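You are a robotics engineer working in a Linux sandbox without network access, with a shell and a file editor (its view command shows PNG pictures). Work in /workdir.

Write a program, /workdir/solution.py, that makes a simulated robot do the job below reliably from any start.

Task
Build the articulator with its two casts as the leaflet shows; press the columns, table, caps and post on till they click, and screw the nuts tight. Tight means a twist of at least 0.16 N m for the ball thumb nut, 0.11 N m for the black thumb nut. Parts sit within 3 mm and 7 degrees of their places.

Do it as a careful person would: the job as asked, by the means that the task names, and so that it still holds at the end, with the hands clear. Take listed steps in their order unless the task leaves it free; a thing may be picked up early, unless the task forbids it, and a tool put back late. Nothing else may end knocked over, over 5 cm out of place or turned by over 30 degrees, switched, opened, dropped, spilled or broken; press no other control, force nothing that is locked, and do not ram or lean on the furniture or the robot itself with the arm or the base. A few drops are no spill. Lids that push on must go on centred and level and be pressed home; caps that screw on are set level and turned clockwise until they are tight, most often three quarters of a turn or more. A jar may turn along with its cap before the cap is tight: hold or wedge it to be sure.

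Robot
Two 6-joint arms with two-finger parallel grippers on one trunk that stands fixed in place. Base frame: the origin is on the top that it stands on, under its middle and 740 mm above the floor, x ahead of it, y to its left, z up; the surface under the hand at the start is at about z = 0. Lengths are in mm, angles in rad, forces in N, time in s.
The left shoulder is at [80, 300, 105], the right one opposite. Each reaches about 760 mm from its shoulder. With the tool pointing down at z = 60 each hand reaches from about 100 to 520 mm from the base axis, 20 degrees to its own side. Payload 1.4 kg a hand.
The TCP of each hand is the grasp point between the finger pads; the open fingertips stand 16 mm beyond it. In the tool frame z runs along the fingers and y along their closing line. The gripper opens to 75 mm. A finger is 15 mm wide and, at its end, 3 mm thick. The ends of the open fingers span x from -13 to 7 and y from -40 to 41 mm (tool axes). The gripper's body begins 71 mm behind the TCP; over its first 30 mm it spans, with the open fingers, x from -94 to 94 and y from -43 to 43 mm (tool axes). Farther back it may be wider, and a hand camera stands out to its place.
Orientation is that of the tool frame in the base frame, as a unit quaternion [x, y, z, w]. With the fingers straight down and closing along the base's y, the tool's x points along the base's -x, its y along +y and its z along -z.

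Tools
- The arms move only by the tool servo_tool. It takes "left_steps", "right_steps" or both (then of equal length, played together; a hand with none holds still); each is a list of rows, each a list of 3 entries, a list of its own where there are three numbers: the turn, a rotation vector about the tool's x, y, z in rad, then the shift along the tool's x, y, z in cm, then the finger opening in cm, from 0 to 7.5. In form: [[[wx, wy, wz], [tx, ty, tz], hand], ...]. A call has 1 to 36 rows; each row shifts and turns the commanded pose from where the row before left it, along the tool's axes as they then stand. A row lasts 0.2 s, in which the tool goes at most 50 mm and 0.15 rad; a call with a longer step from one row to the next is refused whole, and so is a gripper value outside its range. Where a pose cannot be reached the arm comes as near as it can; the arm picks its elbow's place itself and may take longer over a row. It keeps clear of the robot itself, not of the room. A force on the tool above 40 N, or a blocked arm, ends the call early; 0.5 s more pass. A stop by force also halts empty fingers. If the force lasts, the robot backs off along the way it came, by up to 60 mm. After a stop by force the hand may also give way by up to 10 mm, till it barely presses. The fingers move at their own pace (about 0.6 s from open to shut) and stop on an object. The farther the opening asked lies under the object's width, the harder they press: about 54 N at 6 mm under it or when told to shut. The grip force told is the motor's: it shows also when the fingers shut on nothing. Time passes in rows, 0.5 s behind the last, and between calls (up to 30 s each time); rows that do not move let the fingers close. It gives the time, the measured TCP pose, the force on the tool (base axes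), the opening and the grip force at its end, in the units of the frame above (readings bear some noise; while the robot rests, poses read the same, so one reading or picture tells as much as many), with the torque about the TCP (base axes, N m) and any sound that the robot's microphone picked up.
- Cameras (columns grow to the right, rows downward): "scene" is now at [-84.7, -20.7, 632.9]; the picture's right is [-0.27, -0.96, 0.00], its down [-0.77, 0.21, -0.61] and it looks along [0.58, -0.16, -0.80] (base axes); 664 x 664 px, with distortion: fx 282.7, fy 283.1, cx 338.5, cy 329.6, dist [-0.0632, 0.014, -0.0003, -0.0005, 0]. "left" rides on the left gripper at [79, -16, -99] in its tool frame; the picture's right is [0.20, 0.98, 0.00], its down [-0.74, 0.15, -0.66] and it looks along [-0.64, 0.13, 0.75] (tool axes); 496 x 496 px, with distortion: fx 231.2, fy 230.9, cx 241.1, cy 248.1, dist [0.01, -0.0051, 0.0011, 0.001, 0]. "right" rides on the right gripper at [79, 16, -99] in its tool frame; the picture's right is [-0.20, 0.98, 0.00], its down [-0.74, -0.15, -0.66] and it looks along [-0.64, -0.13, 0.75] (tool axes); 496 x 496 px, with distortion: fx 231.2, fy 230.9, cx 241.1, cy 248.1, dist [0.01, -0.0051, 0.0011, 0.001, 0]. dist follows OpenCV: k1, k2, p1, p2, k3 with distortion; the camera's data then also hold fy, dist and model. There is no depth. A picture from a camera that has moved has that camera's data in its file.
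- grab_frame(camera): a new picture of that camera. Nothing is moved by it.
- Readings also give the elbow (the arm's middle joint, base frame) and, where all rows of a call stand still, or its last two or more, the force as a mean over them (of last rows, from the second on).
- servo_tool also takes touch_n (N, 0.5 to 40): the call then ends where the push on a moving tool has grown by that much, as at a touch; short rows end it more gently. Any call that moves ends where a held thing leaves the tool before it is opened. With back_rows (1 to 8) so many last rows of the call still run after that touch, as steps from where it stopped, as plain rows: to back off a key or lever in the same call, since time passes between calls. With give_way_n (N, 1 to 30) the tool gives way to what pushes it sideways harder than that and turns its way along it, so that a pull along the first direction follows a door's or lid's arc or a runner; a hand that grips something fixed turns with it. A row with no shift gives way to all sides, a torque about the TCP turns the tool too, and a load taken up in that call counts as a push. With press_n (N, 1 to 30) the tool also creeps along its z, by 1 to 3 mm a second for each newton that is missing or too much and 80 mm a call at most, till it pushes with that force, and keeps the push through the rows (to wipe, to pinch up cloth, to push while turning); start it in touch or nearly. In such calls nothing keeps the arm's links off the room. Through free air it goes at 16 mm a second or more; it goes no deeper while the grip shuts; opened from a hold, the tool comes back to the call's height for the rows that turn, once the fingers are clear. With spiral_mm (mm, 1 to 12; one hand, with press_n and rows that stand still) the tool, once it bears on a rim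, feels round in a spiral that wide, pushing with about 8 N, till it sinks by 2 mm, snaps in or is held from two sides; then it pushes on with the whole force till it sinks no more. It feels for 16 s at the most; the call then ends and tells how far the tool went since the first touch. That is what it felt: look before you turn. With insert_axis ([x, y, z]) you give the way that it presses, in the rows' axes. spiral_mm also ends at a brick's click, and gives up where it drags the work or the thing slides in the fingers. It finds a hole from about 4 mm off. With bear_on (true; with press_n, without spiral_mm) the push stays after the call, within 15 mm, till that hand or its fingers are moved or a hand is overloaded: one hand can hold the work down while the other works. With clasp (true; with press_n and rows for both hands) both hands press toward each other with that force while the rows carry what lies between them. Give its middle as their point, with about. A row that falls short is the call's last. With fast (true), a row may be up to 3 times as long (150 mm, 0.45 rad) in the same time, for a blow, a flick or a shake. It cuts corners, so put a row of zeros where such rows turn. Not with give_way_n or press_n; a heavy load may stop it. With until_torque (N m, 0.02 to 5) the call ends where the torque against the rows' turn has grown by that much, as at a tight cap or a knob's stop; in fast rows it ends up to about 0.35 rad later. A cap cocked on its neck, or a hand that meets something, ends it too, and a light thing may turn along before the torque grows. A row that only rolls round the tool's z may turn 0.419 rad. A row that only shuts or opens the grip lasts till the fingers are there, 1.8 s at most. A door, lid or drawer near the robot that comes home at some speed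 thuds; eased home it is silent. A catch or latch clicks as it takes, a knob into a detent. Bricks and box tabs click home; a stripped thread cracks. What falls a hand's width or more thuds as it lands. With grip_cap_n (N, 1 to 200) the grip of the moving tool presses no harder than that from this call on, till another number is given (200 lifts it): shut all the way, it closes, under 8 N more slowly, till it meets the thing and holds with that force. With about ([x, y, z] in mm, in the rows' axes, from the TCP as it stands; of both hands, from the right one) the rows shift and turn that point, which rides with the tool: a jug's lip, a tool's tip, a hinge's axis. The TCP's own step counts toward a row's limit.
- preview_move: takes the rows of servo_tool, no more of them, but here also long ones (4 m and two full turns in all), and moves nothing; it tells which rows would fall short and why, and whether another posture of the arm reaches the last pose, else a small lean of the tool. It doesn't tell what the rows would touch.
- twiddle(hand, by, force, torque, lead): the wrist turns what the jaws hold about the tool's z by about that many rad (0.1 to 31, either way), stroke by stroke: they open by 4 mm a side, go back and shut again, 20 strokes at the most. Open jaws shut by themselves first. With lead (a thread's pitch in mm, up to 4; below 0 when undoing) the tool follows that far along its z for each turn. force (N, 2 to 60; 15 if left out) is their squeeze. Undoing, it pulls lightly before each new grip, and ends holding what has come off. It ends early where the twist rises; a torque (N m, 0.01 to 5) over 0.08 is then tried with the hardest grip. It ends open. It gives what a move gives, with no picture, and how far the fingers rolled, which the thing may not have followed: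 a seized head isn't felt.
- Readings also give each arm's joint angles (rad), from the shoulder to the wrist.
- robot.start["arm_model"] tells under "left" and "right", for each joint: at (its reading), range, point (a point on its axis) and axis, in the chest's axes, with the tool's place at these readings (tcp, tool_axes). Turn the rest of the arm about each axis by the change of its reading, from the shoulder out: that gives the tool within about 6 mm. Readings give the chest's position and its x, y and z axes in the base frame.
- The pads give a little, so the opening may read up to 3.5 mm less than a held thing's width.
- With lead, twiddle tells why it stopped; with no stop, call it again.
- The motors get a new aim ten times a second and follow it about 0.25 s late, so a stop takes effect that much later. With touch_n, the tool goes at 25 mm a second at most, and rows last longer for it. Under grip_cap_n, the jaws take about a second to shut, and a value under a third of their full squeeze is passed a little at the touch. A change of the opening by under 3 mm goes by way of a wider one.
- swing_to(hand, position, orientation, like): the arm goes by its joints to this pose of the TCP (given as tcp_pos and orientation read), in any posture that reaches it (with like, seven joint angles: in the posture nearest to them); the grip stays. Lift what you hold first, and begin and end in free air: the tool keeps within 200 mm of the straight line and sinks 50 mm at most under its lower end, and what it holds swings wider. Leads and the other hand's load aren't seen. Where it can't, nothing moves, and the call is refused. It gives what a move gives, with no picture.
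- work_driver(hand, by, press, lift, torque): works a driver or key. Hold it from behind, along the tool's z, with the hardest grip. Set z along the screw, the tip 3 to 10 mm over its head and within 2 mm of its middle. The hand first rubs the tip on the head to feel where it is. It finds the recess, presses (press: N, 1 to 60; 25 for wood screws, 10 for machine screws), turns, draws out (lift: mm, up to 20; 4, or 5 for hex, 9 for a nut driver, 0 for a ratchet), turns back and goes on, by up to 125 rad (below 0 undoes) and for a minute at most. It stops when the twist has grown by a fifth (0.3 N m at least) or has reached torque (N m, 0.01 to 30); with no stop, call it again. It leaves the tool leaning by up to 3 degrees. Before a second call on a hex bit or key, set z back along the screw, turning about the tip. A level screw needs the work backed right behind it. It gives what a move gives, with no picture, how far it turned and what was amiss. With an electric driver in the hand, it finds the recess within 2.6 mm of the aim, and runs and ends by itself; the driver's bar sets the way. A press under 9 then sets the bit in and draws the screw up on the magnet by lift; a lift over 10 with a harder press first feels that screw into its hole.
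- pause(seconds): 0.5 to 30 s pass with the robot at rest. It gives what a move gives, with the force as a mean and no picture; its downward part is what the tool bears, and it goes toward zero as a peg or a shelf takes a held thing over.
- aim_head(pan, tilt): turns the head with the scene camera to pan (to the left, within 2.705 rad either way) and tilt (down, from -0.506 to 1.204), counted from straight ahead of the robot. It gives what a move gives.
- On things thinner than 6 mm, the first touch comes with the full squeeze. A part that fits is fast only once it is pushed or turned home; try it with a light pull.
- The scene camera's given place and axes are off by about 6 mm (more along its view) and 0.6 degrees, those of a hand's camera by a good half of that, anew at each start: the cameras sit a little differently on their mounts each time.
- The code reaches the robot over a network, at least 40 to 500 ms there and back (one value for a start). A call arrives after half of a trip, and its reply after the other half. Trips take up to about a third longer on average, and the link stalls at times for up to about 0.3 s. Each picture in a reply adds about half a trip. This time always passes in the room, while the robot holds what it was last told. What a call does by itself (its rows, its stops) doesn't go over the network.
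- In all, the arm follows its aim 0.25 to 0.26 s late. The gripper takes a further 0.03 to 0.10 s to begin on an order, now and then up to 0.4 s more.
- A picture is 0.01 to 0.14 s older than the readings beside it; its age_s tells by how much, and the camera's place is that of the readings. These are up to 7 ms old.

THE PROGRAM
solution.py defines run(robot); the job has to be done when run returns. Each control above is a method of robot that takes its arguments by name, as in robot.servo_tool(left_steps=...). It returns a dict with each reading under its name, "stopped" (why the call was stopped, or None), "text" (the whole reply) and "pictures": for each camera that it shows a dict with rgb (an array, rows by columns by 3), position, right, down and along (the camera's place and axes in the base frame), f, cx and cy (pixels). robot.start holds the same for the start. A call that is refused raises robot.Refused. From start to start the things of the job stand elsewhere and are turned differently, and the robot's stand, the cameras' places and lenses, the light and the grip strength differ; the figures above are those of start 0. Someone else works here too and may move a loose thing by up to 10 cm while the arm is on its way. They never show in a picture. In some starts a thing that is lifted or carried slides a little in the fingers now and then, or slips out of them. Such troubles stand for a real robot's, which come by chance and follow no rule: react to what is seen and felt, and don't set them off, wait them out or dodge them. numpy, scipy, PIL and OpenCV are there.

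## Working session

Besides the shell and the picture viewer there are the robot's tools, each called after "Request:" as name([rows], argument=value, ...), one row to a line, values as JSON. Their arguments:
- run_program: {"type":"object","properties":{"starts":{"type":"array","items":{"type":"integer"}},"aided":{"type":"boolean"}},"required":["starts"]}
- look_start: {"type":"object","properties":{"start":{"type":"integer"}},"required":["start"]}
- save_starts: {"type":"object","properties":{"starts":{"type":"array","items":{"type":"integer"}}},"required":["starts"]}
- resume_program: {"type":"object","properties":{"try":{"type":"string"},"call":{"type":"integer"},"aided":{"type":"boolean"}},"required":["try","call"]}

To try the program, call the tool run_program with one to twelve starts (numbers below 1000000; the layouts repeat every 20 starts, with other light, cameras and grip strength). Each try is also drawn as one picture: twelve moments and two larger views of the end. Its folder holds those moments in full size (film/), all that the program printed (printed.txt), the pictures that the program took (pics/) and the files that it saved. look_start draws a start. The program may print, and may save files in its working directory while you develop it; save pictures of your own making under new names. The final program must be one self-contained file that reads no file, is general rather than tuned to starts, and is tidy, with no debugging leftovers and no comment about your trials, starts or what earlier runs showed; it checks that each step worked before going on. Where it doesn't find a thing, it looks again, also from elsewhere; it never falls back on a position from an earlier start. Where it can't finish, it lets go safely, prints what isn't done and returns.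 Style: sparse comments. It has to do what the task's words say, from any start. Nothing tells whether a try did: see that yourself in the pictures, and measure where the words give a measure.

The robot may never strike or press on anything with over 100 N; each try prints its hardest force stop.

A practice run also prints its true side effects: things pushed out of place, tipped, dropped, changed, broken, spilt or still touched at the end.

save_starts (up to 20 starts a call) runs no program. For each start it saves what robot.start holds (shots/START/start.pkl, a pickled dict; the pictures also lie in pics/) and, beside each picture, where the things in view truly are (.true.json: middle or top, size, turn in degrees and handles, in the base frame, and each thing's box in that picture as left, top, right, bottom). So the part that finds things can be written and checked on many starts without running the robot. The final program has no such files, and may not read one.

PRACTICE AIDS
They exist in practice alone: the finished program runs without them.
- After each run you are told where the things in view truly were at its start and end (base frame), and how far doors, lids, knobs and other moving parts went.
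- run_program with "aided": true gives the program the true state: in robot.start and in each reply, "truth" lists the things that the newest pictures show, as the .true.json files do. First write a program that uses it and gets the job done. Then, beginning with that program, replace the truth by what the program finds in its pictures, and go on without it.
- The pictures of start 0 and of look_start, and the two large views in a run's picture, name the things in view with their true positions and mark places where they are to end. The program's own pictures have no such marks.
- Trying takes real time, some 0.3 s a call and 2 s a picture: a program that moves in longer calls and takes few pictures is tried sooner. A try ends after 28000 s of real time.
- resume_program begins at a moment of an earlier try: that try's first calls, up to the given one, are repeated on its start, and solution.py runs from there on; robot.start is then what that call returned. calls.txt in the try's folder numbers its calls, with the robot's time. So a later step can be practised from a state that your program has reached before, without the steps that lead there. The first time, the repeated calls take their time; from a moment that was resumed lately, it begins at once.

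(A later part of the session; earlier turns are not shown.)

```bash
cd /workdir; cat src/k_job.py
```

```text
# ---------------------------------------------------------------- the job

TRIES = 14
DROPS = (0, 22)
FEELERS = ((0, 0), (0, 0), (1.7, 0), (-1.7, 0), (0, 1.7), (0, -1.7))


class Job:
    def __init__(self, robot):
        self.world, self.chance = World(robot.start, SHAPES), np.random.default_rng(0)
        self.arms = Arms(robot, self.world)
        self.eyes = Eyes(robot, self.world, self.arms)
        self.balks = 0

    def seat_of(self, name):
        return self.world.at(PARTS[name].on) @ pose(PARTS[name].seat)

    def miss(self, name, target=None):
        """How far a part is from its seat, or from another target."""
        T = self.world.at(name)
        return between(nearest(self.seat_of(name) if target is None else target, PARTS[name].turns, T), T)

    def on_peg(self, name, leeway=2.5):
        if not (self.world.known(name) and self.world.known(PARTS[name].on)) or name in self.arms.load.values():
            return False
        off, pin = self.miss(name), name in PINS
        aside = off[:2] + cross(off[3:], PARTS[name].depth * UP * pin)[:2]
        return norm(aside) < leeway + 2.5 * pin and off[2] < PARTS[name].depth and norm(off[3:]) < .1

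    def in_place(self, name):
        if name in self.eyes.fast:
            return self.world.known(name)
        return PARTS[name].joint in ('rest', 'pin') and self.on_peg(name) and self.miss(name)[2] < 2.5

    def due(self):
        return [name for name in PARTS if not self.in_place(name)]

    def fasten(self, name):
        self.world.attach(name, PARTS[name].on)
        self.eyes.fast.add(name)

    def top(self, name, T):
        """How far a part stands up above the fingertips of a hand at T."""
        return carry(self.world.at(name), SHAPES[name].corners)[:, 2].max() - carry(T, PAD)[2] + 3

    def reach(self, name, plan):
        """Brings the open fingers round a part by sight. They keep the lean that was planned."""
        world, arms, eyes, hand, opening = self.world, self.arms, self.eyes, plan.hand, min(plan.grip.width + 14, 75)

        def goal(height=0.):
            T = nearest(world.at(name), TURNS[name], plan.pose @ inv(plan.grasp)) @ plan.grasp
            change = between(plan.pose, T)
            if not world.known(name) or norm(change[:3]) > 12 or norm(change[3:5]) > .15:
                raise Trouble(f'the {name} is not where it was')
            R = rot(UP * change[5]) @ plan.pose[:3, :3]
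            return pose(carry(T, PAD) - R @ PAD + height * unit(UP - R[2, 1] * R[:, 1]), R)

        world.tried[hand].append(plan.pose)
        arms.park(HANDS[hand == 'left'])
        top = self.top(name, plan.pose)
        arms.travel(hand, above(world, hand, goal(max(top + 12, 40)), 0), opening)
        world.loosen(name, spread(1, 0, 0, .03) * (world.nodes[name].parent == 'board'))
        eyes.confirm(hand, name)
        q = above(world, hand, goal(), 0, world.q[hand], .08, .005)
        if q is None or Space(world, hand, opening, without=[name], alone=True).clearance(q) < -1.5:
            raise Trouble(f'no room for the {hand} hand at the {name}')
        arms.line(hand, goal(min(top + 3, 15)), goal(5))
        eyes.look(hand)
        arms.line(hand, goal(), step=3)
        if norm(carry(world.at(hand), PAD) - carry(goal(), PAD)) > 5:
            arms.lift(hand, top + 8)
            raise Trouble(f'the fingers do not get round the {name}')

    def check_grip(self, name, plan):
        if not -4.5 < self.world.gap[plan.hand] - plan.grip.width < 2:
            self.world.loosen(name, spread(4, 0, 0, .1))
            raise Trouble(f'missed the {name}')

    def take(self, name, plan, rise):
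        world, arms, hand = self.world, self.arms, plan.hand
        self.reach(name, plan)
        arms.play(hand, [0], False, grip_cap_n=200)
        self.check_grip(name, plan)
        twin = self.eyes.twin(name)
        if twin and (world.gap[hand] > TWIN_GAP) != (name == 'incisal table') and abs(plan.grasp[2, 1]) < .1:
            world.swap(name, twin)
            raise Trouble(f'this is the {twin}')
        if world.nodes[name].parent != 'board':
            world.loosen(world.root(name), spread(1, 0, 0, .015))
        # The fingers have centred the part and squared it to their pads.
        meant, middle, doubt = inv(plan.grasp), carry(plan.grasp, PAD), world.doubt(name, hand)
        seen = nearest(world.relative(name, hand)[0], TURNS[name], meant)
        R = rot((0, between(meant, seen)[4], 0)) @ meant[:3, :3]
        world.put(name, hand, pose(carry(seen, middle) * (1, 0, 1) - R @ middle, R), np.zeros(6))
        world.loosen(name, np.hypot((.8, .3, .6, .008, .012, .008), doubt * (1, 0, 1, 0, 1, 0)), middle)
        arms.load[hand], self.balks = name, 0
        arms.lift(hand, rise)

    def carrying(self, hand, target, like):
        """The hand's pose near like that brings its load to target."""
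        name = self.arms.load[hand]
        local = self.world.relative(name, hand)[0]
        T = nearest(target, TURNS[name], like @ local) @ inv(local)
        if norm(T[:3, 3] - like[:3, 3]) > 15:
            raise Trouble(f'the {name} or its place has moved')
        return T

    def watch(self, hand):
        """Looks at the load and at what it goes onto."""
        name, due = self.arms.load[hand], self.due()
        match = self.eyes.look(hand).matches.get(name)
        for other in self.due():
            if other not in due or not self.world.known('base'):
                raise Trouble(f'the {other} has lost its place')
        if telling(match) and match.edge < .5 and self.balks < 2:
            self.balks += 1
            raise Trouble(f'the {name} has turned in the fingers')

    def align(self, hand, target, like, height):
        """Brings the load down to a height over its target by sight."""
        for _ in range(3):
            goal = self.carrying(hand, target(), like)
            self.arms.line(hand, raised(goal, height + 6), raised(goal, height), step=6)
            self.watch(hand)
            off = self.miss(self.arms.load[hand], raised(target(), height))
            print('  off', off[:3], np.degrees(off[3:]), 'in hand', self.world.nodes[self.arms.load[hand]].local[:3, 3])
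            if norm(off[:2]) < 3.5 and off[2] > -4 and norm(off[3:]) < .04:
                return

    def bring(self, hand, like, height):
        """Carries the load over to a pose. A pin is first shown beside the base, where its shaft stands out."""
        world, name = self.world, self.arms.load[hand]
        world.tried[hand].append(like)
        self.arms.park(HANDS[hand == 'left'])
        out = unit((like[:3, 3] - carry(world.at('base'), SHAPES['base'].middle)) * (1, 1, 0))
        for aside in (45, 0) if name in PINS else (0,):
            self.arms.travel(hand, above(world, hand, pose(like[:3, 3] + aside * out, like[:3, :3]), height + 12))
            if aside or self.balks:
                world.loosen(name, (.5, .1, .5, .005, .03, .005), carry(inv(world.nodes[name].local), PAD))
            self.watch(hand)

    def release(self, hand, drop=0.):
        world, arms, name = self.world, self.arms, self.arms.load[hand]
        arms.load[hand] = None
        arms.lift(hand, self.top(name, world.at(hand)) + 8, raised(world.at(hand), -.5), world.gap[hand] + 9)
        world.sink(name, drop)
        world.loosen(name, spread(0, drop / 4, drop / 600, 0))
        self.eyes.confirm(hand, name)

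    def spots(self, name, count=5):
        spots = free_spots(self.world, name)
        return [spots[i] for i in self.chance.choice(8 * count, count, replace=False)]

    def set_down(self, hand, ends=None):
        world, name = self.world, self.arms.load[hand]
        local = world.relative(name, hand)[0]
        space = Space(world, hand, min(world.gap[hand] + 9, 75), without=[name], alone=True)
        place = ends and stance(space, ends(inv(local)), 15) or stance(space, restings(world, name, inv(local), self.spots(name, 9)), 15)
        if not place:
            raise Trouble(f'no place to set the {name} down')
        target = raised(place.pose @ local, -1)
        self.bring(hand, place.pose, 7)
        self.align(hand, lambda: target, place.pose, 7)
        self.arms.line(hand, raised(self.carrying(hand, target, place.pose), -3), step=2, free=False, touch_n=10)
        world.attach(name, 'board')
        world.loosen(name, spread(.7, 1.5, .02, .02))
        self.release(hand)

    def settle(self, name, sigma, height=0., about=(0, 0, 0)):
        """Takes in that a part is at, or straight over, its seat."""
        part = PARTS[name]
        seat = nearest(raised(pose(part.seat), height), part.turns, self.world.relative(name, part.on)[0])
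        self.world.expect(name, part.on, seat, sigma, about)

    def push(self, hand, goal, end, step):
        """Goes down till the load bears on something, and tells how far it then is from its seat."""
        name = self.arms.load[hand]
        first = min(self.miss(name)[2] - 3, PARTS[name].depth + 2)
        self.arms.line(hand, raised(goal, first), raised(goal, end), step=step, free=False, touch_n=14)
        if not (PARTS[name].joint == 'click' and self.arms.clicked()):
            self.world.loosen('base', spread(.5, 0, 0, .006))
            self.watch(hand)
        print('  seen', self.miss(name)[:3], np.degrees(self.miss(name)[3:]))
        return self.miss(name)

    def lower(self, hand, like, target):
        """Lowers a part onto its pegs, and presses it on if it is to click. Where it bears on a tip, it is rubbed round once."""
        arms, name, rubbed = self.arms, self.arms.load[hand], False
        part = PARTS[name]
        rest, click = THREAD * (part.joint == 'screw'), part.joint == 'click'
        for count in range(4):
            off = self.push(hand, self.carrying(hand, target(), like), rest - 4, 2.5)
            goal, aside = self.carrying(hand, target(), like), norm(off[:2])
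            if click and not arms.clicked() and aside < 3.5 and off[2] < 3.5:
                arms.line(hand, raised(goal, -12), step=2, free=False)
                return arms.clicked()
            if arms.clicked() if click else aside < 2.5 and off[2] < (rest + .7 if rest else 3.5 if count else 1.8):
                return True
            if max(part.depth - 4, 4) < off[2] < part.depth + 2:
                if rubbed:
                    return False
                spiral = [flat(yaw=heading(-off) + k * np.pi / 4)[:3, 0] * (1.8 + k / 6) + (off[2] - 3) * UP for k in range(13)]
                arms.line(hand, *[pose(shift) @ goal for shift in spiral], step=2, free=False)
                rubbed = True
        return False

    def thread(self, hand, like, target, drop):
        """Lowers a pin through the frame by stages. Once it is in, the hole tells where it is."""
        name = self.arms.load[hand]
        depth = PARTS[name].depth
        height = self.push(hand, self.carrying(hand, target(), like), depth - 12, 3)[2]
        for count in range(4 * (height < depth - 5)):
            self.world.loosen(name, spread(.5, 0, .005, 0))
            self.settle(name, spread(.6, 99, 1, 1), height, (depth - 5 - height) * UP)
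            height = self.push(hand, self.carrying(hand, self.seat_of(name), like), max(height - 50, drop - 4), 4.5)[2]
            if height < drop + 2 + count / 2:
                return True
        return False

    def fit(self, hand, like, drop):
        """Seats the load. Each new try makes up for the last miss, and feels a little to another side."""
        arms, name, trim = self.arms, self.arms.load[hand], np.zeros(6)
        part = PARTS[name]

        def target():
            return nudge(self.seat_of(name), trim)

        self.bring(hand, like, part.depth + 7)
        for feeler in np.array(FEELERS) * (1 + self.balks / 2):
            trim[:2] += carry(flat(yaw=yaw_of(like)), (*feeler, 0))[:2]
            arms.heard.clear()
            self.align(hand, target, like, part.depth + 7)
            if self.thread(hand, like, target, drop) if name in PINS else self.lower(hand, like, target):
                return self.finish(hand)
            trim[:2] = np.clip(.7 * (trim[:2] - self.miss(name)[:2]), -1.5, 1.5)
        self.balks += 1
        arms.lift(hand, part.depth + 8)
        if name in PLAIN and name in arms.fallen and self.balks > 1:
            self.world.flip(name)
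        raise Trouble(f'the {name} does not go on')

    def finish(self, hand):
        """Lets a seated part go, and checks how it sits."""
        world, name = self.world, self.arms.load[hand]
        part = PARTS[name]
        if part.joint == 'click':
            world.loosen(name, spread(1, 1, .01, .01))
            world.loosen('base', spread(.5, 0, 0, .006))
            self.settle(name, spread(.7, 1, .02, 1))
        world.attach(name, part.on)
        world.loosen(name, spread(.7, 1.5, .02, .02))
        self.release(hand, self.miss(name)[2] * (name in PINS))
        print('  ends', world.nodes[name].local[:3, 3], np.degrees(rotvec(world.nodes[name].local)))
        self.accept(name)
        if not self.on_peg(name):
            raise Trouble(f'the {name} does not sit right')

    def accept(self, name):
        """Books a part that has clicked on or lies in its place, and what it now covers."""
        world, part = self.world, PARTS[name]
        if part.joint == 'click' and self.arms.clicked() and self.on_peg(name, 5) and self.miss(name)[2] < 4:
            self.fasten(name)
            self.settle(name, spread(.1, .2, .003, 1))
        elif name in PINS and self.in_place(name):
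            world.put(name, part.on, pose(part.seat), np.zeros(6))
            world.loosen(name, spread(.2, .3, .01, 0), (part.depth - 5) * UP)
        elif self.in_place(name):
            self.settle(name, spread(.8, .6, .008, 1))
        if name in COVERS and self.on_peg(name):
            self.fasten(COVERS[name])

    def twisting(self, name):
        """The plan for the hand that can turn farthest about a nut, and its poses along a stroke."""
        world, grip, best = self.world, PARTS[name].grips[0], (None, [])
        G = grasp(grip, np.pi / 2, 0) @ pose((2.5, 0, 0))
        for hand in HANDS:
            space, run = Space(world, hand, grip.width + 12, without=[name], alone=True), []
            poses = [T @ G for T in alike(self.seat_of(name), 0)[::-1]]
            postures = [above(world, hand, T, THREAD, lean=.06, room=.01) for T in poses]
            free = [q is not None and abs(q[5]) < 1.9 and space.clearance(q) > 1 for q in postures]
            for T, ok in list(zip(poses, free)) * 2:
                run = run + [T] if ok else []
                best = (hand, run) if len(run) > len(best[1]) else best
        if len(best[1]) < 4:
            raise Trouble(f'no room to turn the {name}')
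        return Plan(0, best[0], grip, G, best[1][0], None), best[1]

    def stroke(self, name, plan, run, **options):
        """Grips a nut and turns it, bearing on it a little so that nothing under it is pulled off; then goes back."""
        world, arms, hand = self.world, self.arms, plan.hand
        poses = [nearest(world.at(name), 0, T @ inv(plan.grasp)) @ plan.grasp for T in run]
        low = min(world.at(hand)[2, 3] - poses[0][2, 3], 0) - (3.5 if options.get('fast') else 1.5)
        reply = arms.line(hand, poses[0], 0, *[raised(T, low) for T in poses], free=False, **options)
        self.check_grip(name, plan)
        done = int(np.argmin([norm(between(T, world.at(hand))[3:]) for T in poses]))
        arms.line(hand, raised(world.at(hand), -1), plan.grip.width + 10, *poses[done::-1], step=36, fast=True)
        world.sink(name, min(done / 24, max(self.miss(name)[2], 0)))
        world.loosen(name, spread(.05, .4, .002, 0))
        world.loosen('base', spread(1, 0, 0, .02))
        self.eyes.look(hand, [name])
        print('  stroke', done, self.miss(name)[:3], 'M', reply[hand + '_moment'][2], options, reply['stopped'][:50], 'base', world.nodes['base'].local[:2, 3], np.degrees(yaw_of(world.nodes['base'].local)).round(2))
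        return reply[hand + '_moment'][2], 'torque grew' in reply['stopped']

    def screw(self, name):
        """Runs a nut down in long, light strokes. Once it is snug, short and firm ones go on till the twist is enough.
        The fingers would slip before the thread could strip."""
        plan, run = self.twisting(name)
        enough, snug, idle, heights = TIGHT[name] + .06, 0, [.09], []
        squeeze = 4200 * enough / plan.grip.width
        self.reach(name, plan)
        while self.on_peg(name) and name not in self.eyes.fast and (len(heights) < 10 or heights[-1] < heights[-10] - .4):
            heights.append(self.miss(name)[2])
            if snug:
                twist, stopped = self.stroke(name, plan, run[:4], step=12, grip_cap_n=squeeze, until_torque=enough)
            else:
                brake = {'until_torque': .1} if heights[-1] < 1.5 else {}
                twist, stopped = self.stroke(name, plan, run, step=36, grip_cap_n=22, fast=True, **brake)
            if heights[-1] > 3:
                idle.append(twist)
            elif snug and stopped:
                self.fasten(name)
            elif stopped or twist > np.median(idle) + .06:
                squeeze, snug = squeeze + 4 * bool(snug), 2
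            else:
                snug = max(snug - 1, 0)
        self.arms.lift(plan.hand, self.top(name, self.world.at(plan.hand)) + 8)

    def make_room(self, name):
        """For a part that cannot be taken: looks at it again, and moves a loose neighbour away."""
        world = self.world
        self.eyes.inspect(name)
        cloud = carry(world.at(name), SHAPES[name].cloud)
        gaps = {other: SHAPES[other].distance(carry(inv(world.at(other)), cloud), 60) for other in self.due()
                if other != name and world.known(other) and world.nodes[other].parent == 'board'}
        for other in sorted(gaps, key=gaps.get)[:3]:
            spots = self.spots(other)
            plan = gaps[other] < 45 and plan_move(world, other, 15, lambda G: restings(world, other, G, spots), 15)
            if plan:
                self.take(other, plan, 15)
                return self.set_down(plan.hand, plan.ends)
        raise Trouble(f'no way to take the {name}')

    def seatings(self, name, G, lift=0.):
        """The hand's poses at a part's seat. A pin may be let go higher, to drop the rest of its way."""
        seats = np.array(alike(self.seat_of(name), PARTS[name].turns))
        return [option for drop in DROPS[:None if name in PINS else 1]
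                for option in priced([raised(T, lift + drop) @ G for T in seats], drop / 16)]

    def choose(self, name, rise):
        """Plans to seat a part, or to set it more upright; else to lay it where one of these can be done, or anywhere."""
        world, spots = self.world, self.spots(name)

        def headway(places=None):
            most = tilt_of(places[0] if places else world.at(name)) - .3
            return (plan_move(world, name, rise, lambda G: self.seatings(name, G), PARTS[name].depth + 8, places)
                    or plan_move(world, name, rise, lambda G: restings(world, name, G, spots, most), 15, places))

        plan = headway()
        if not plan:
            places = layings(world, name, self.spots(name, 10))
            later = headway(places)
            plan = later and plan_move(world, name, rise, nearings(places, later.pose @ inv(later.grasp), TURNS[name]), 15)
        return plan or plan_move(world, name, rise, lambda G: restings(world, name, G, spots), 15)

    def add(self, name):
        """Takes the next action toward seating a part."""
        world, arms, part, ends = self.world, self.arms, PARTS[name], None
        for hand, load in arms.load.items():
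            if load and (load != name or self.balks > 1):
                return self.set_down(hand)
        if part.joint == 'click' and self.on_peg(name, 5):
            self.accept(name)
            if self.in_place(name):
                return None
        if part.joint == 'screw' and self.on_peg(name):
            return self.screw(name)
        if name not in arms.load.values():
            off = self.miss(name)
            rise = 42 if world.nodes[name].parent == 'rack' else 15 + max(part.depth - off[2], 0) * (norm(off[:2]) < 15 and off[2] > -5)
            plan = self.choose(name, rise)
            if not plan:
                return self.make_room(name)
            arms.heard.clear()
            self.take(name, plan, rise)
            ends = plan.ends
        hand = world.nodes[name].parent
        space = Space(world, hand, min(world.gap[hand] + 9, 75), without=[name], alone=True)
        place = stance(space, self.seatings(name, inv(world.nodes[name].local), 2.5), part.depth + 3)
        if not place:
            return self.set_down(hand, ends)
        drop = (place.pose @ world.nodes[name].local - self.seat_of(name))[2, 3] - 2.5
        return self.fit(hand, raised(place.pose, -drop), drop)

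    def free_hands(self):
        """Opens and lifts a hand that has shut without a load."""
        for hand in HANDS:
            if not self.arms.load[hand] and self.arms.opening[hand] == 0:
                self.arms.lift(hand, 30, max(self.world.gap[hand] + 12, 30))

    def work(self):
        tries = Counter()
        self.eyes.discover()
        while self.due():
            name = self.due()[0]
            if not tries[name]:
                self.world.tried = {hand: [] for hand in HANDS}
            tries[name] += 1
            if tries[name] > TRIES:
                raise Defeat(f'giving up on the {name}')
            try:
                self.free_hands()
                self.eyes.search()
                if self.due()[:1] == [name]:
                    self.add(name)
            except Trouble as trouble:
                print(trouble)

    def wind_up(self, hand):
        """Sets down what a hand still holds, and draws it back."""
        for step in (self.free_hands, lambda: self.arms.load[hand] and self.set_down(hand), lambda: self.arms.park(hand)):
            try:
                step()
            except (Trouble, self.arms.robot.Refused) as trouble:
                print(trouble)


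def run(robot):
    job = Job(robot)
    try:
        job.work()
    except (Trouble, Defeat, robot.Refused) as trouble:
        print(trouble)
    for hand in HANDS:
        job.wind_up(hand)
    print('Not done: ' + ', '.join(job.due()) if job.due() else 'The articulator is built.')
```

```bash
cd /workdir; cat src/a_geom.py src/b_arm.py src/c_cam.py
```

```text
"""Builds the dental articulator of the leaflet.

Every part has a small solid model. The models' edges are fitted to the pictures in one Kalman
filter that also learns how far the arms and cameras lie from their readings.
Lengths are in mm. A part's frame has z up from its foot and x toward the articulator's hinge.
"""
import re
from collections import Counter, namedtuple
from functools import cached_property, lru_cache
from itertools import product

import cv2
import numpy as np
from scipy.spatial import ConvexHull
from scipy.spatial.transform import Rotation

HANDS = ('left', 'right')
UP = np.array([0., 0., 1.])


# ---------------------------------------------------------------- rigid motions

def rot(vector):
    return cv2.Rodrigues(np.asarray(vector, float))[0]


def rotvec(matrix):
    return cv2.Rodrigues(matrix[:3, :3])[0].ravel()


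def cross(a, b):
    return a[..., [1, 2, 0]] * b[..., [2, 0, 1]] - a[..., [2, 0, 1]] * b[..., [1, 2, 0]]


def pose(position=(0, 0, 0), matrix=None):
    T = np.eye(4)
    T[:3, 3] = position
    if matrix is not None:
        T[:3, :3] = matrix
    return T


def flat(x=0., y=0., z=0., yaw=0.):
    return pose((x, y, z), rot(UP * yaw))


def raised(T, height):
    return pose(T[:3, 3] + height * UP, T[:3, :3])


def inv(T):
    return pose(-T[:3, :3].T @ T[:3, 3], T[:3, :3].T)


def carry(T, points):
    return np.asarray(points, float) @ T[:3, :3].T + T[:3, 3]


def nudge(T, step):
    """T shifted by step[:3] and turned about its own origin by step[3:], both in outer axes."""
    return pose(T[:3, 3] + step[:3], rot(step[3:]) @ T[:3, :3])


def between(A, B):
    """The step that nudges A to B."""
    return np.concatenate([B[:3, 3] - A[:3, 3], rotvec(B[:3, :3] @ A[:3, :3].T)])


def skew(v):
    return np.array([[0, -v[2], v[1]], [v[2], 0, -v[0]], [-v[1], v[0], 0]])


def lever(offset):
    """Maps a step of a body about one point to the same step about a point at this offset."""
    A = np.eye(6)
    A[:3, 3:] = -skew(offset)
    return A


def turned(matrix):
    A = np.zeros((6, 6))
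    A[:3, :3] = A[3:, 3:] = matrix[:3, :3]
    return A


def unit(v):
    return v / np.maximum(np.linalg.norm(v, axis=-1, keepdims=True), 1e-9)


def norm(v):
    return float(np.dot(v, v)) ** .5


def angle(a, b):
    return np.arccos(np.clip(a @ b, -1, 1))


def toward(a, b, turn=None):
    """The rotation that takes the direction a to b, or only so far toward it."""
    return rot(unit(cross(a, b) + (0, 1e-7, 0)) * (angle(a, b) if turn is None else turn))


def yaw_of(T):
    return np.arctan2(T[1, 0], T[0, 0])


def tilt_of(T):
    return angle(T[:3, 2], UP)


def heading(vector):
    return np.arctan2(vector[1], vector[0])


def wrap(turn):
    return (turn + np.pi) % (2 * np.pi) - np.pi


# ---------------------------------------------------------------- solid models

def circle(radius, x=0., y=0., n=32):
    a = np.arange(n) * 2 * np.pi / n
    return np.c_[x + radius * np.cos(a), y + radius * np.sin(a)]


def rounded(x0, x1, y0, y1, radius):
    corners = ((x1, y1, -1, -1), (x0, y1, 1, -1), (x0, y0, 1, 1), (x1, y0, -1, 1))
    return np.array([(x + radius * (i + np.cos(a)), y + radius * (j + np.sin(a)))
                     for k, (x, y, i, j) in enumerate(corners)
                     for a in (k + np.linspace(0, 1, 5)) * np.pi / 2])


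def mirrored(half):
    """A counter-clockwise outline from its left half, listed from the rear to the front."""
    return np.array(list(half) + [(x, -y) for x, y in half[::-1] if y], float)


def box(x0, x1, y0, y1, z0, z1):
    return np.array(list(product((x0, x1), (y0, y1), (z0, z1))), float)


def thinned(points, cell):
    return np.unique(np.floor(points / cell), axis=0, return_index=True)[1]


Solid = namedtuple('Solid', 'planes middle radius colour hull pad')


class Shape:
    """Convex solids, and sample points on every edge that a picture could show."""

    def __init__(self, spacing=2.):
        self.spacing, self.solids, self.rows = spacing, [], [np.empty((0, 13))]

    def hull(self, points, colour='black', pad=0.):
        """A convex solid; pad is the room that it wants around it."""
        hull = ConvexHull(points)
        middle = (hull.min_bound + hull.max_bound) / 2
        self.solids.append(Solid(np.unique(np.round(hull.equations, 5), axis=0), middle,
                                 np.linalg.norm(hull.points - middle, axis=1).max(), colour, hull, pad))
        return self

    def edges(self, a, b, n1, n2, sharp):
        """Edges from a to b between faces n1 and n2; blunt ones show only on the outline."""
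        a, b, n1, n2 = np.broadcast_arrays(*map(np.atleast_2d, (a, b, n1, n2)))
        length = np.linalg.norm(b - a, axis=1)
        count = np.ceil(length / self.spacing).astype(int)
        i = np.repeat(np.arange(len(a)), count)
        share = (np.arange(len(i)) - (np.cumsum(count) - count)[i] + 0.5) / count[i]
        self.rows.append(np.c_[a[i] + (b - a)[i] * share[:, None], ((b - a) / count[:, None])[i],
                               n1[i], n2[i], np.broadcast_to(sharp, len(a))[i]])
        return self

    def loft(self, levels, colour, rims=None):
        """A solid through outlines [(z, polygon)]; rims lists the outlines that show as edges."""
        V = np.array([np.c_[p, np.full(len(p), z)] for z, p in levels])
        ahead = np.roll(V, -1, axis=1)
        faces = unit(cross(ahead[:-1] - V[:-1] + ahead[1:] - V[1:], V[1:] - V[:-1]))
        ends = np.broadcast_to(UP, (1,) + V.shape[1:])
        stack = np.concatenate([-ends, faces, ends])
        for k in range(len(V)):
            if rims is None or k in rims:
                self.edges(V[k], ahead[k], stack[k], stack[k + 1], True)
            elif 0 < k < len(V) - 1 or k == len(V) - 1:
                self.edges(V[k], ahead[k], stack[k], stack[k + 1], False)
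        for k, side in enumerate(faces):
            self.edges(V[k], V[k + 1], np.roll(side, 1, axis=0), side, False)
        return self.hull(V.reshape(-1, 3), colour)

    def prism(self, outline, z0, z1, colour, rims=None):
        return self.loft([(z0, outline), (z1, outline)], colour, rims)

    def lathe(self, profile, colour, x=0., y=0., rims=None):
        n = 32 if max(r for r, _ in profile) > 5 else 16
        return self.loft([(z, circle(r, x, y, n)) for r, z in profile], colour, rims)

    def rod(self, radius, z0, z1, colour, x=0., y=0., rims=None):
        return self.lathe([(radius, z0), (radius, z1)], colour, x, y, rims)

    def peg(self, radius, z0, z1, x=0., y=0., colour='steel', nose=3.):
        return self.lathe([(radius, z0), (radius, z1 - nose), (radius * .5, z1)], colour, x, y, rims=())

    def hole(self, radius, heights, x=0., y=0.):
        """Circles on upper faces, or at z = 0 on the underside."""
        for z in heights:
            rim = circle(radius, x, y, 16 if radius < 6 else 40)
            rim, normal = np.c_[rim, np.full(len(rim), z)], UP if z else -UP
            self.edges(rim, np.roll(rim, -1, axis=0), normal, normal, True)
        return self

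    def done(self):
        rows = np.concatenate(self.rows)
        self.point, self.step, self.n1, self.n2 = (rows[:, i:i + 3] for i in (0, 3, 6, 9))
        self.sharp = rows[:, 12] > 0
        self.corners = np.concatenate([s.hull.points for s in self.solids])
        self.low, self.high = self.corners.min(0), self.corners.max(0)
        self.middle, self.colours = (self.low + self.high) / 2, sorted({s.colour for s in self.solids})
        self.radius = np.linalg.norm(self.corners - self.middle, axis=1).max()
        self.reversal = pose(2 * max(self.solids, key=lambda s: s.hull.volume).middle[2] * UP, rot((np.pi, 0, 0)))
        return self

    @cached_property
    def skin(self):
        """Points all over the surface, their normals and their colours."""
        found, chance = [], np.random.default_rng(0)
        for k, solid in enumerate(self.solids):
            a, b, c = solid.hull.points[solid.hull.simplices].transpose(1, 0, 2)
            area = np.linalg.norm(cross(b - a, c - a), axis=1) / 2
            i = chance.choice(len(area), int(area.sum() / self.spacing ** 2) + 8, p=area / area.sum())
            u, v, w = chance.dirichlet(np.ones(3), len(i)).T[..., None]
            found.append(np.c_[u * a[i] + v * b[i] + w * c[i], solid.hull.equations[i, :3], np.full(len(i), k)])
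        found = np.concatenate(found)
        for solid in self.solids:
            found = found[((found[:, :3] + .3 * found[:, 3:6]) @ solid.planes[:, :3].T + solid.planes[:, 3]).max(1) > 0]
        found = found[thinned(found[:, :3], 2 * self.spacing)]
        return found[:, :3], found[:, 3:6], np.array([s.colour for s in self.solids])[found[:, 6].astype(int)]

    @cached_property
    def colour(self):
        """The colour that shows most from above."""
        colours, counts = np.unique(self.skin[2][self.skin[1][:, 2] > -.5], return_counts=True)
        return colours[counts.argmax()]

    @cached_property
    def outermost(self):
        return self.corners[ConvexHull(self.corners).vertices]

    @cached_property
    def cloud(self):
        points = np.r_[self.corners, self.point, self.skin[0]]
        return points[thinned(points, 2 * self.spacing)]

    @cached_property
    def centre(self):
        """The centre of mass."""
        corners = np.concatenate([np.insert(s.hull.points[s.hull.simplices], 0, s.hull.points.mean(0), axis=1) for s in self.solids])
        return np.average(corners.mean(1), axis=0, weights=abs(np.linalg.det(corners[:, 1:] - corners[:, :1])))

    @cached_property
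    def footings(self):
        """The upward directions, in the shape's frame, in which it can rest on level ground."""
        planes = np.unique(np.round(ConvexHull(self.corners).equations, 4), axis=0)
        height = -planes[:, :3] @ self.centre - planes[:, 3]
        feet = self.centre + height[:, None] * planes[:, :3]
        return -unit(planes[((feet @ planes[:, :3].T + planes[:, 3]).max(1) < .02) & (height < 40), :3])

    def settle(self, up):
        """The footing to which the shape tips when it is let go with this direction upward."""
        arms = self.corners - self.centre
        for _ in range(60):
            foot = arms[(arms @ up).argmin()]
            up = unit(up + .04 * unit(foot - (foot @ up) * up))
        return self.footings[(self.footings @ up).argmax()]

    def lying(self, matrix):
        """The pose with these axes in which the shape touches z = 0 with its middle over the origin."""
        return pose(-(matrix @ self.middle) * (1, 1, 0) - (self.corners @ matrix[2]).min() * UP, matrix)

    def showing(self, eye):
        """Indices of the samples that lie on an edge as seen from eye."""
        view = unit(eye - self.point)
        a, b = (self.n1 * view).sum(1), (self.n2 * view).sum(1)
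        return np.flatnonzero((a * b < 0) | (self.sharp & (a > .1) & (b > .1)))

    def hides(self, eye, points, margin=-0.25):
        return self.sight(eye, points, margin) < 1

    def sight(self, eye, points, margin):
        """Which share of the way from eye to each point is free of the shape."""
        free, ray = np.ones(len(points)), points - eye
        way = unit(ray)

        def near(index, middle, radius):
            along = way[index] @ (middle - eye)
            return index[(middle - eye) @ (middle - eye) - along ** 2 < (radius + max(margin, 0)) ** 2]

        close = near(np.arange(len(points)), self.middle, self.radius)
        for planes, middle, radius, *_ in self.solids if len(close) else ():
            i = near(close, middle, radius)
            if len(i):
                rate = ray[i] @ planes[:, :3].T
                t = (margin - planes[:, :3] @ eye - planes[:, 3]) / np.where(abs(rate) < 1e-9, 1e-9, rate)
                enter = np.where(rate < -1e-9, t, 0).max(1)
                free[i] = np.where((enter > 0) & (enter < np.minimum(np.where(rate >= -1e-9, t, 1).min(1), free[i])), enter, free[i])
        return free

    def distance(self, points, reach=25.):
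        """A lower bound of the points' least distance from the padded shape."""
        least = reach
        points = points[((points > self.low - reach - 10) & (points < self.high + reach + 10)).all(1)]
        for solid in self.solids if len(points) else ():
            near = points[((points - solid.middle) ** 2).sum(1) < (solid.radius + solid.pad + max(least, 0)) ** 2]
            if len(near):
                least = min(least, (near @ solid.planes[:, :3].T + solid.planes[:, 3]).max(1).min() - solid.pad)
        return least

# ---------------------------------------------------------------- arm kinematics

class Chain:
    """The six turning joints of one arm."""
    JOINTS = [0, 1, 3, 4, 5, 6]
    MASSES = np.array([1.4, 1., .8, .8]) * (np.arange(6)[:, None] <= (1, 2, 3, 5))

    def __init__(self, model, chest):
        self.at, self.range, self.point, axis = (np.array(model[k], float)[self.JOINTS]
                                                 for k in ('at', 'range', 'point', 'axis'))
        self.axis, self.point = unit(axis), self.point + chest
        u, _, v = np.linalg.svd(np.array(model['tool_axes'], float).T)
        self.tool = pose(np.array(model['tcp']) + chest, u @ v)
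        self.twist = np.zeros((6, 4, 4))
        self.twist[:, :3, :3], self.twist[:, :3, 3] = [skew(a) for a in self.axis], cross(self.point, self.axis)

    def forward(self, q):
        """The tool's pose, its Jacobian, and a point on each joint's axis."""
        turn = (q - self.at)[:, None, None]
        links = np.eye(4) + np.sin(turn) * self.twist + (1 - np.cos(turn)) * (self.twist @ self.twist)
        for i in range(1, 6):
            links[i] = links[i - 1] @ links[i]
        axes = (links[:, :3, :3] @ self.axis[:, :, None])[..., 0]
        points = (links[:, :3, :3] @ self.point[:, :, None])[..., 0] + links[:, :3, 3]
        T = links[5] @ self.tool
        return T, np.concatenate([cross(axes, T[:3, 3] - points).T, axes.T]), points

    def solve(self, T, q=None):
        """Joint angles for the pose, or None where the arm is too short."""
        if q is None:
            q = np.array([0, .3, 1.6, 1., np.pi / 2, 0])
            out = carry(T, (-43, 0, -167)) - self.point[0]
            q[0] = np.arctan2(out[1], out[0]) * self.axis[0, 2]
            now, J, _ = self.forward(q)
            x = T[:3, 0] - J[3:, 5] * (J[3:, 5] @ T[:3, 0])
            q[5] = np.arctan2(cross(now[:3, 0], x) @ J[3:, 5], now[:3, 0] @ x)
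        for _ in range(16):
            now, J, _ = self.forward(q)
            error = between(now, T)
            if norm(error[:3]) < .02 and norm(error[3:]) < 1e-4:
                return q if q[2] > .3 else None
            step = np.linalg.solve(J + 1e-6 * np.eye(6), error)
            if q[2] < .1:
                break
            q = q + step * min(1, .5 / abs(step).max())
        return None

    def room(self, q):
        return min((q - self.range[:, 0]).min(), (self.range[:, 1] - q).min())

    def weight(self, q):
        """Roughly the torque of gravity on each joint, in N m."""
        T, J, points = self.forward(q)
        centres = np.array([(points[1] + points[2]) / 2, (points[2] + points[3]) / 2, points[4], carry(T, (-43, 0, -90))])
        return (cross(self.MASSES @ centres - self.MASSES.sum(1)[:, None] * points, UP) * J[3:].T).sum(1) * -.0098

# ---------------------------------------------------------------- pictures

# Redness and yellowness with their spreads, and the range of brightness, in the light that makes the board BOARD_COLOUR.
TINTS = {'black': (1, -1.5, 2.2, 3, 0, 62), 'blue': (-10, -40, 5, 11, 10, 110), 'board': (-3, -9, 2.2, 3, 35, 110),
         'brass': (6, 17, 4, 8, 18, 170), 'green': (-24, 8, 7, 4.5, 20, 170), 'orange': (20, 25, 6, 7, 35, 180),
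         'pink': (27, 7, 7, 4.5, 25, 160), 'red': (37, 18, 11, 6.5, 10, 140), 'sand': (4, 12, 2.5, 4, 55, 200),
         'sky': (-3, -6, 3, 5, 30, 180), 'steel': (0, -2.5, 3, 3.5, 45, 300), 'teal': (-25, -15, 8, 4.5, 25, 180),
         'white': (0, -1, 2.5, 3.5, 62, 300), 'wood': (7.5, 11, 2.2, 3.5, 40, 150), 'yellow': (6, 31, 4, 8, 50, 190)}
BOARD_COLOUR = np.array([62., 70., 88.])


class Picture:
    """One camera frame with its lens, and the edge measures that the fitting needs."""
    BINS = 8

    def __init__(self, data):
        self.rgb = np.asarray(data['rgb'])
        self.size = self.rgb.shape[0]
        self.focal = np.array([data['f'], data.get('fy', data['f'])], np.float32)
        self.centre = np.array([data['cx'], data['cy']], np.float32)
        self.dist = np.array(data.get('dist', np.zeros(5)), np.float32)
        u, _, v = np.linalg.svd(np.array([data['right'], data['down'], data['along']], float).T)
        self.told = pose(data['position'], u @ v)
        self.image = cv2.GaussianBlur(self.rgb.astype(np.float32), (0, 0), 0.6)
        self.balance(np.array([128, 130, 134]) / np.median(self.image[::4, ::4].reshape(-1, 3), axis=0))

    def project(self, local):
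        x, y = np.moveaxis(local[..., :2] / np.maximum(local[..., 2:], 1.), -1, 0)
        k1, k2, p1, p2, _ = self.dist
        r2 = np.minimum(x * x + y * y, 4.)
        gain = 1 + r2 * (k1 + k2 * r2)
        return np.stack([x * gain + 2 * p1 * x * y + p2 * (r2 + 2 * x * x),
                         y * gain + p1 * (r2 + 2 * y * y) + 2 * p2 * x * y], -1) * self.focal + self.centre

    def inside(self, pixels, border=5):
        return ((pixels > border) & (pixels < self.size - 1 - border)).all(-1)

    def sample(self, pixels, how=cv2.INTER_LINEAR):
        grid = np.asarray(pixels, np.float32)
        grid = grid.reshape(len(grid), -1, 2)
        out = [cv2.remap(self.image, g, None, how, borderMode=cv2.BORDER_REPLICATE)
               for g in np.array_split(grid, len(grid) // 30000 + 1)]
        return np.concatenate(out).reshape(np.shape(pixels)[:-1] + (3,))

    def cells(self, pixels):
        u, v = np.moveaxis(np.clip(pixels + .5, 0, self.size - 1).astype(np.int32), -1, 0)
        return v * self.size + u

    def balance(self, gain):
        r, g, b = (self.image * gain.astype(np.float32)).reshape(-1, 3).T
        total = r + g + b
        self.hues, self.maps = (100 * (r - g) / (total + 30), 50 * (r + g - 2 * b) / (total + 30), total / 3), {}

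    def tint(self, colour):
        """How well every pixel fits a colour (0 to 1)."""
        if colour not in self.maps:
            (a, b, light), (a0, b0, da, db, dark, bright) = self.hues, TINTS[colour]
            off = ((a - a0) / da) ** 2 + ((b - b0) / db) ** 2 + (np.maximum(np.maximum(dark - light, light - bright), 0) / 8) ** 2
            self.maps[colour] = 1 / (1 + (off / 3) ** 2)
        return self.maps[colour]

    def tint_score(self, pixels, colours):
        cells = self.cells(pixels)
        return sum(self.tint(c)[cells[..., colours == c]].sum(-1) for c in set(colours)) / max(len(colours), 1)

    def edge_score(self, pixels, normals, weights, blur):
        bins = np.rint(np.arctan2(normals[..., 1], normals[..., 0]) / np.pi * self.BINS).astype(np.int32) % self.BINS
        return (self.edge_map(blur).ravel()[bins * self.size ** 2 + self.cells(pixels)] * weights).mean(-1)

    def edge_map(self, blur):
        """For each edge direction, how much every pixel looks like such an edge (0 to 1)."""
        if blur not in self.maps:
            gx, gy = (cv2.Sobel(self.image, cv2.CV_32F, *d, scale=1 / 8) for d in ((1, 0), (0, 1)))
            xx, xy, yy = (gx * gx).sum(2), (gx * gy).sum(2), (gy * gy).sum(2)
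            size = np.sqrt(xx + yy)
            around = cv2.dilate(size, np.ones((3, 3)))
            strength = size / (around + 4) * (size / (around + 1e-3)) ** 2
            way = np.arctan2(2 * xy, xx - yy)
            layers = [strength * np.maximum(np.cos(way - k * 2 * np.pi / self.BINS), 0) ** 2
                      for k in range(self.BINS)]
            grow = np.ones((2 * int(blur // 2) + 1,) * 2)
            self.maps[blur] = np.array([cv2.GaussianBlur(cv2.dilate(m.astype(np.float32), grow), (0, 0), .7 * blur)
                                        for m in layers])
        return self.maps[blur]

    def find_edges(self, pixels, normals, reach):
        """Offset along each normal to the likeliest edge, its strength and its step in brightness."""
        offsets = np.arange(-reach - 1, reach + 1.01, 0.5)
        along = normals[:, ::-1] * (1, -1)
        line = pixels[:, None] + offsets[None, :, None] * normals[:, None]
        profile = sum(self.sample(line + s * along[:, None], cv2.INTER_CUBIC) for s in (-.7, .7)) / 2
        slope = profile[:, 2:] - profile[:, :-2]
        size = np.linalg.norm(slope, axis=2)
        mid, before, after = size[:, 1:-1], size[:, :-2], size[:, 2:]
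        offsets = offsets[2:-2]
        peak = np.where((mid >= before) & (mid > after), mid, 0)
        k = (np.sqrt(peak) * np.exp(-.5 * (offsets / (.6 * reach)) ** 2)).argmax(1)
        i = np.arange(len(k))
        bend = np.minimum(before[i, k] + after[i, k] - 2 * mid[i, k], -1e-6)
        offset = offsets[k] + np.clip(.25 * (before[i, k] - after[i, k]) / bend, -.25, .25)
        near, far = profile[i, np.maximum(k - 1, 0)], profile[i, np.minimum(k + 5, profile.shape[1] - 1)]
        contrast = (far - near).sum(1) / ((far + near).sum(1) + 1)
        return offset, peak[i, k], contrast
```

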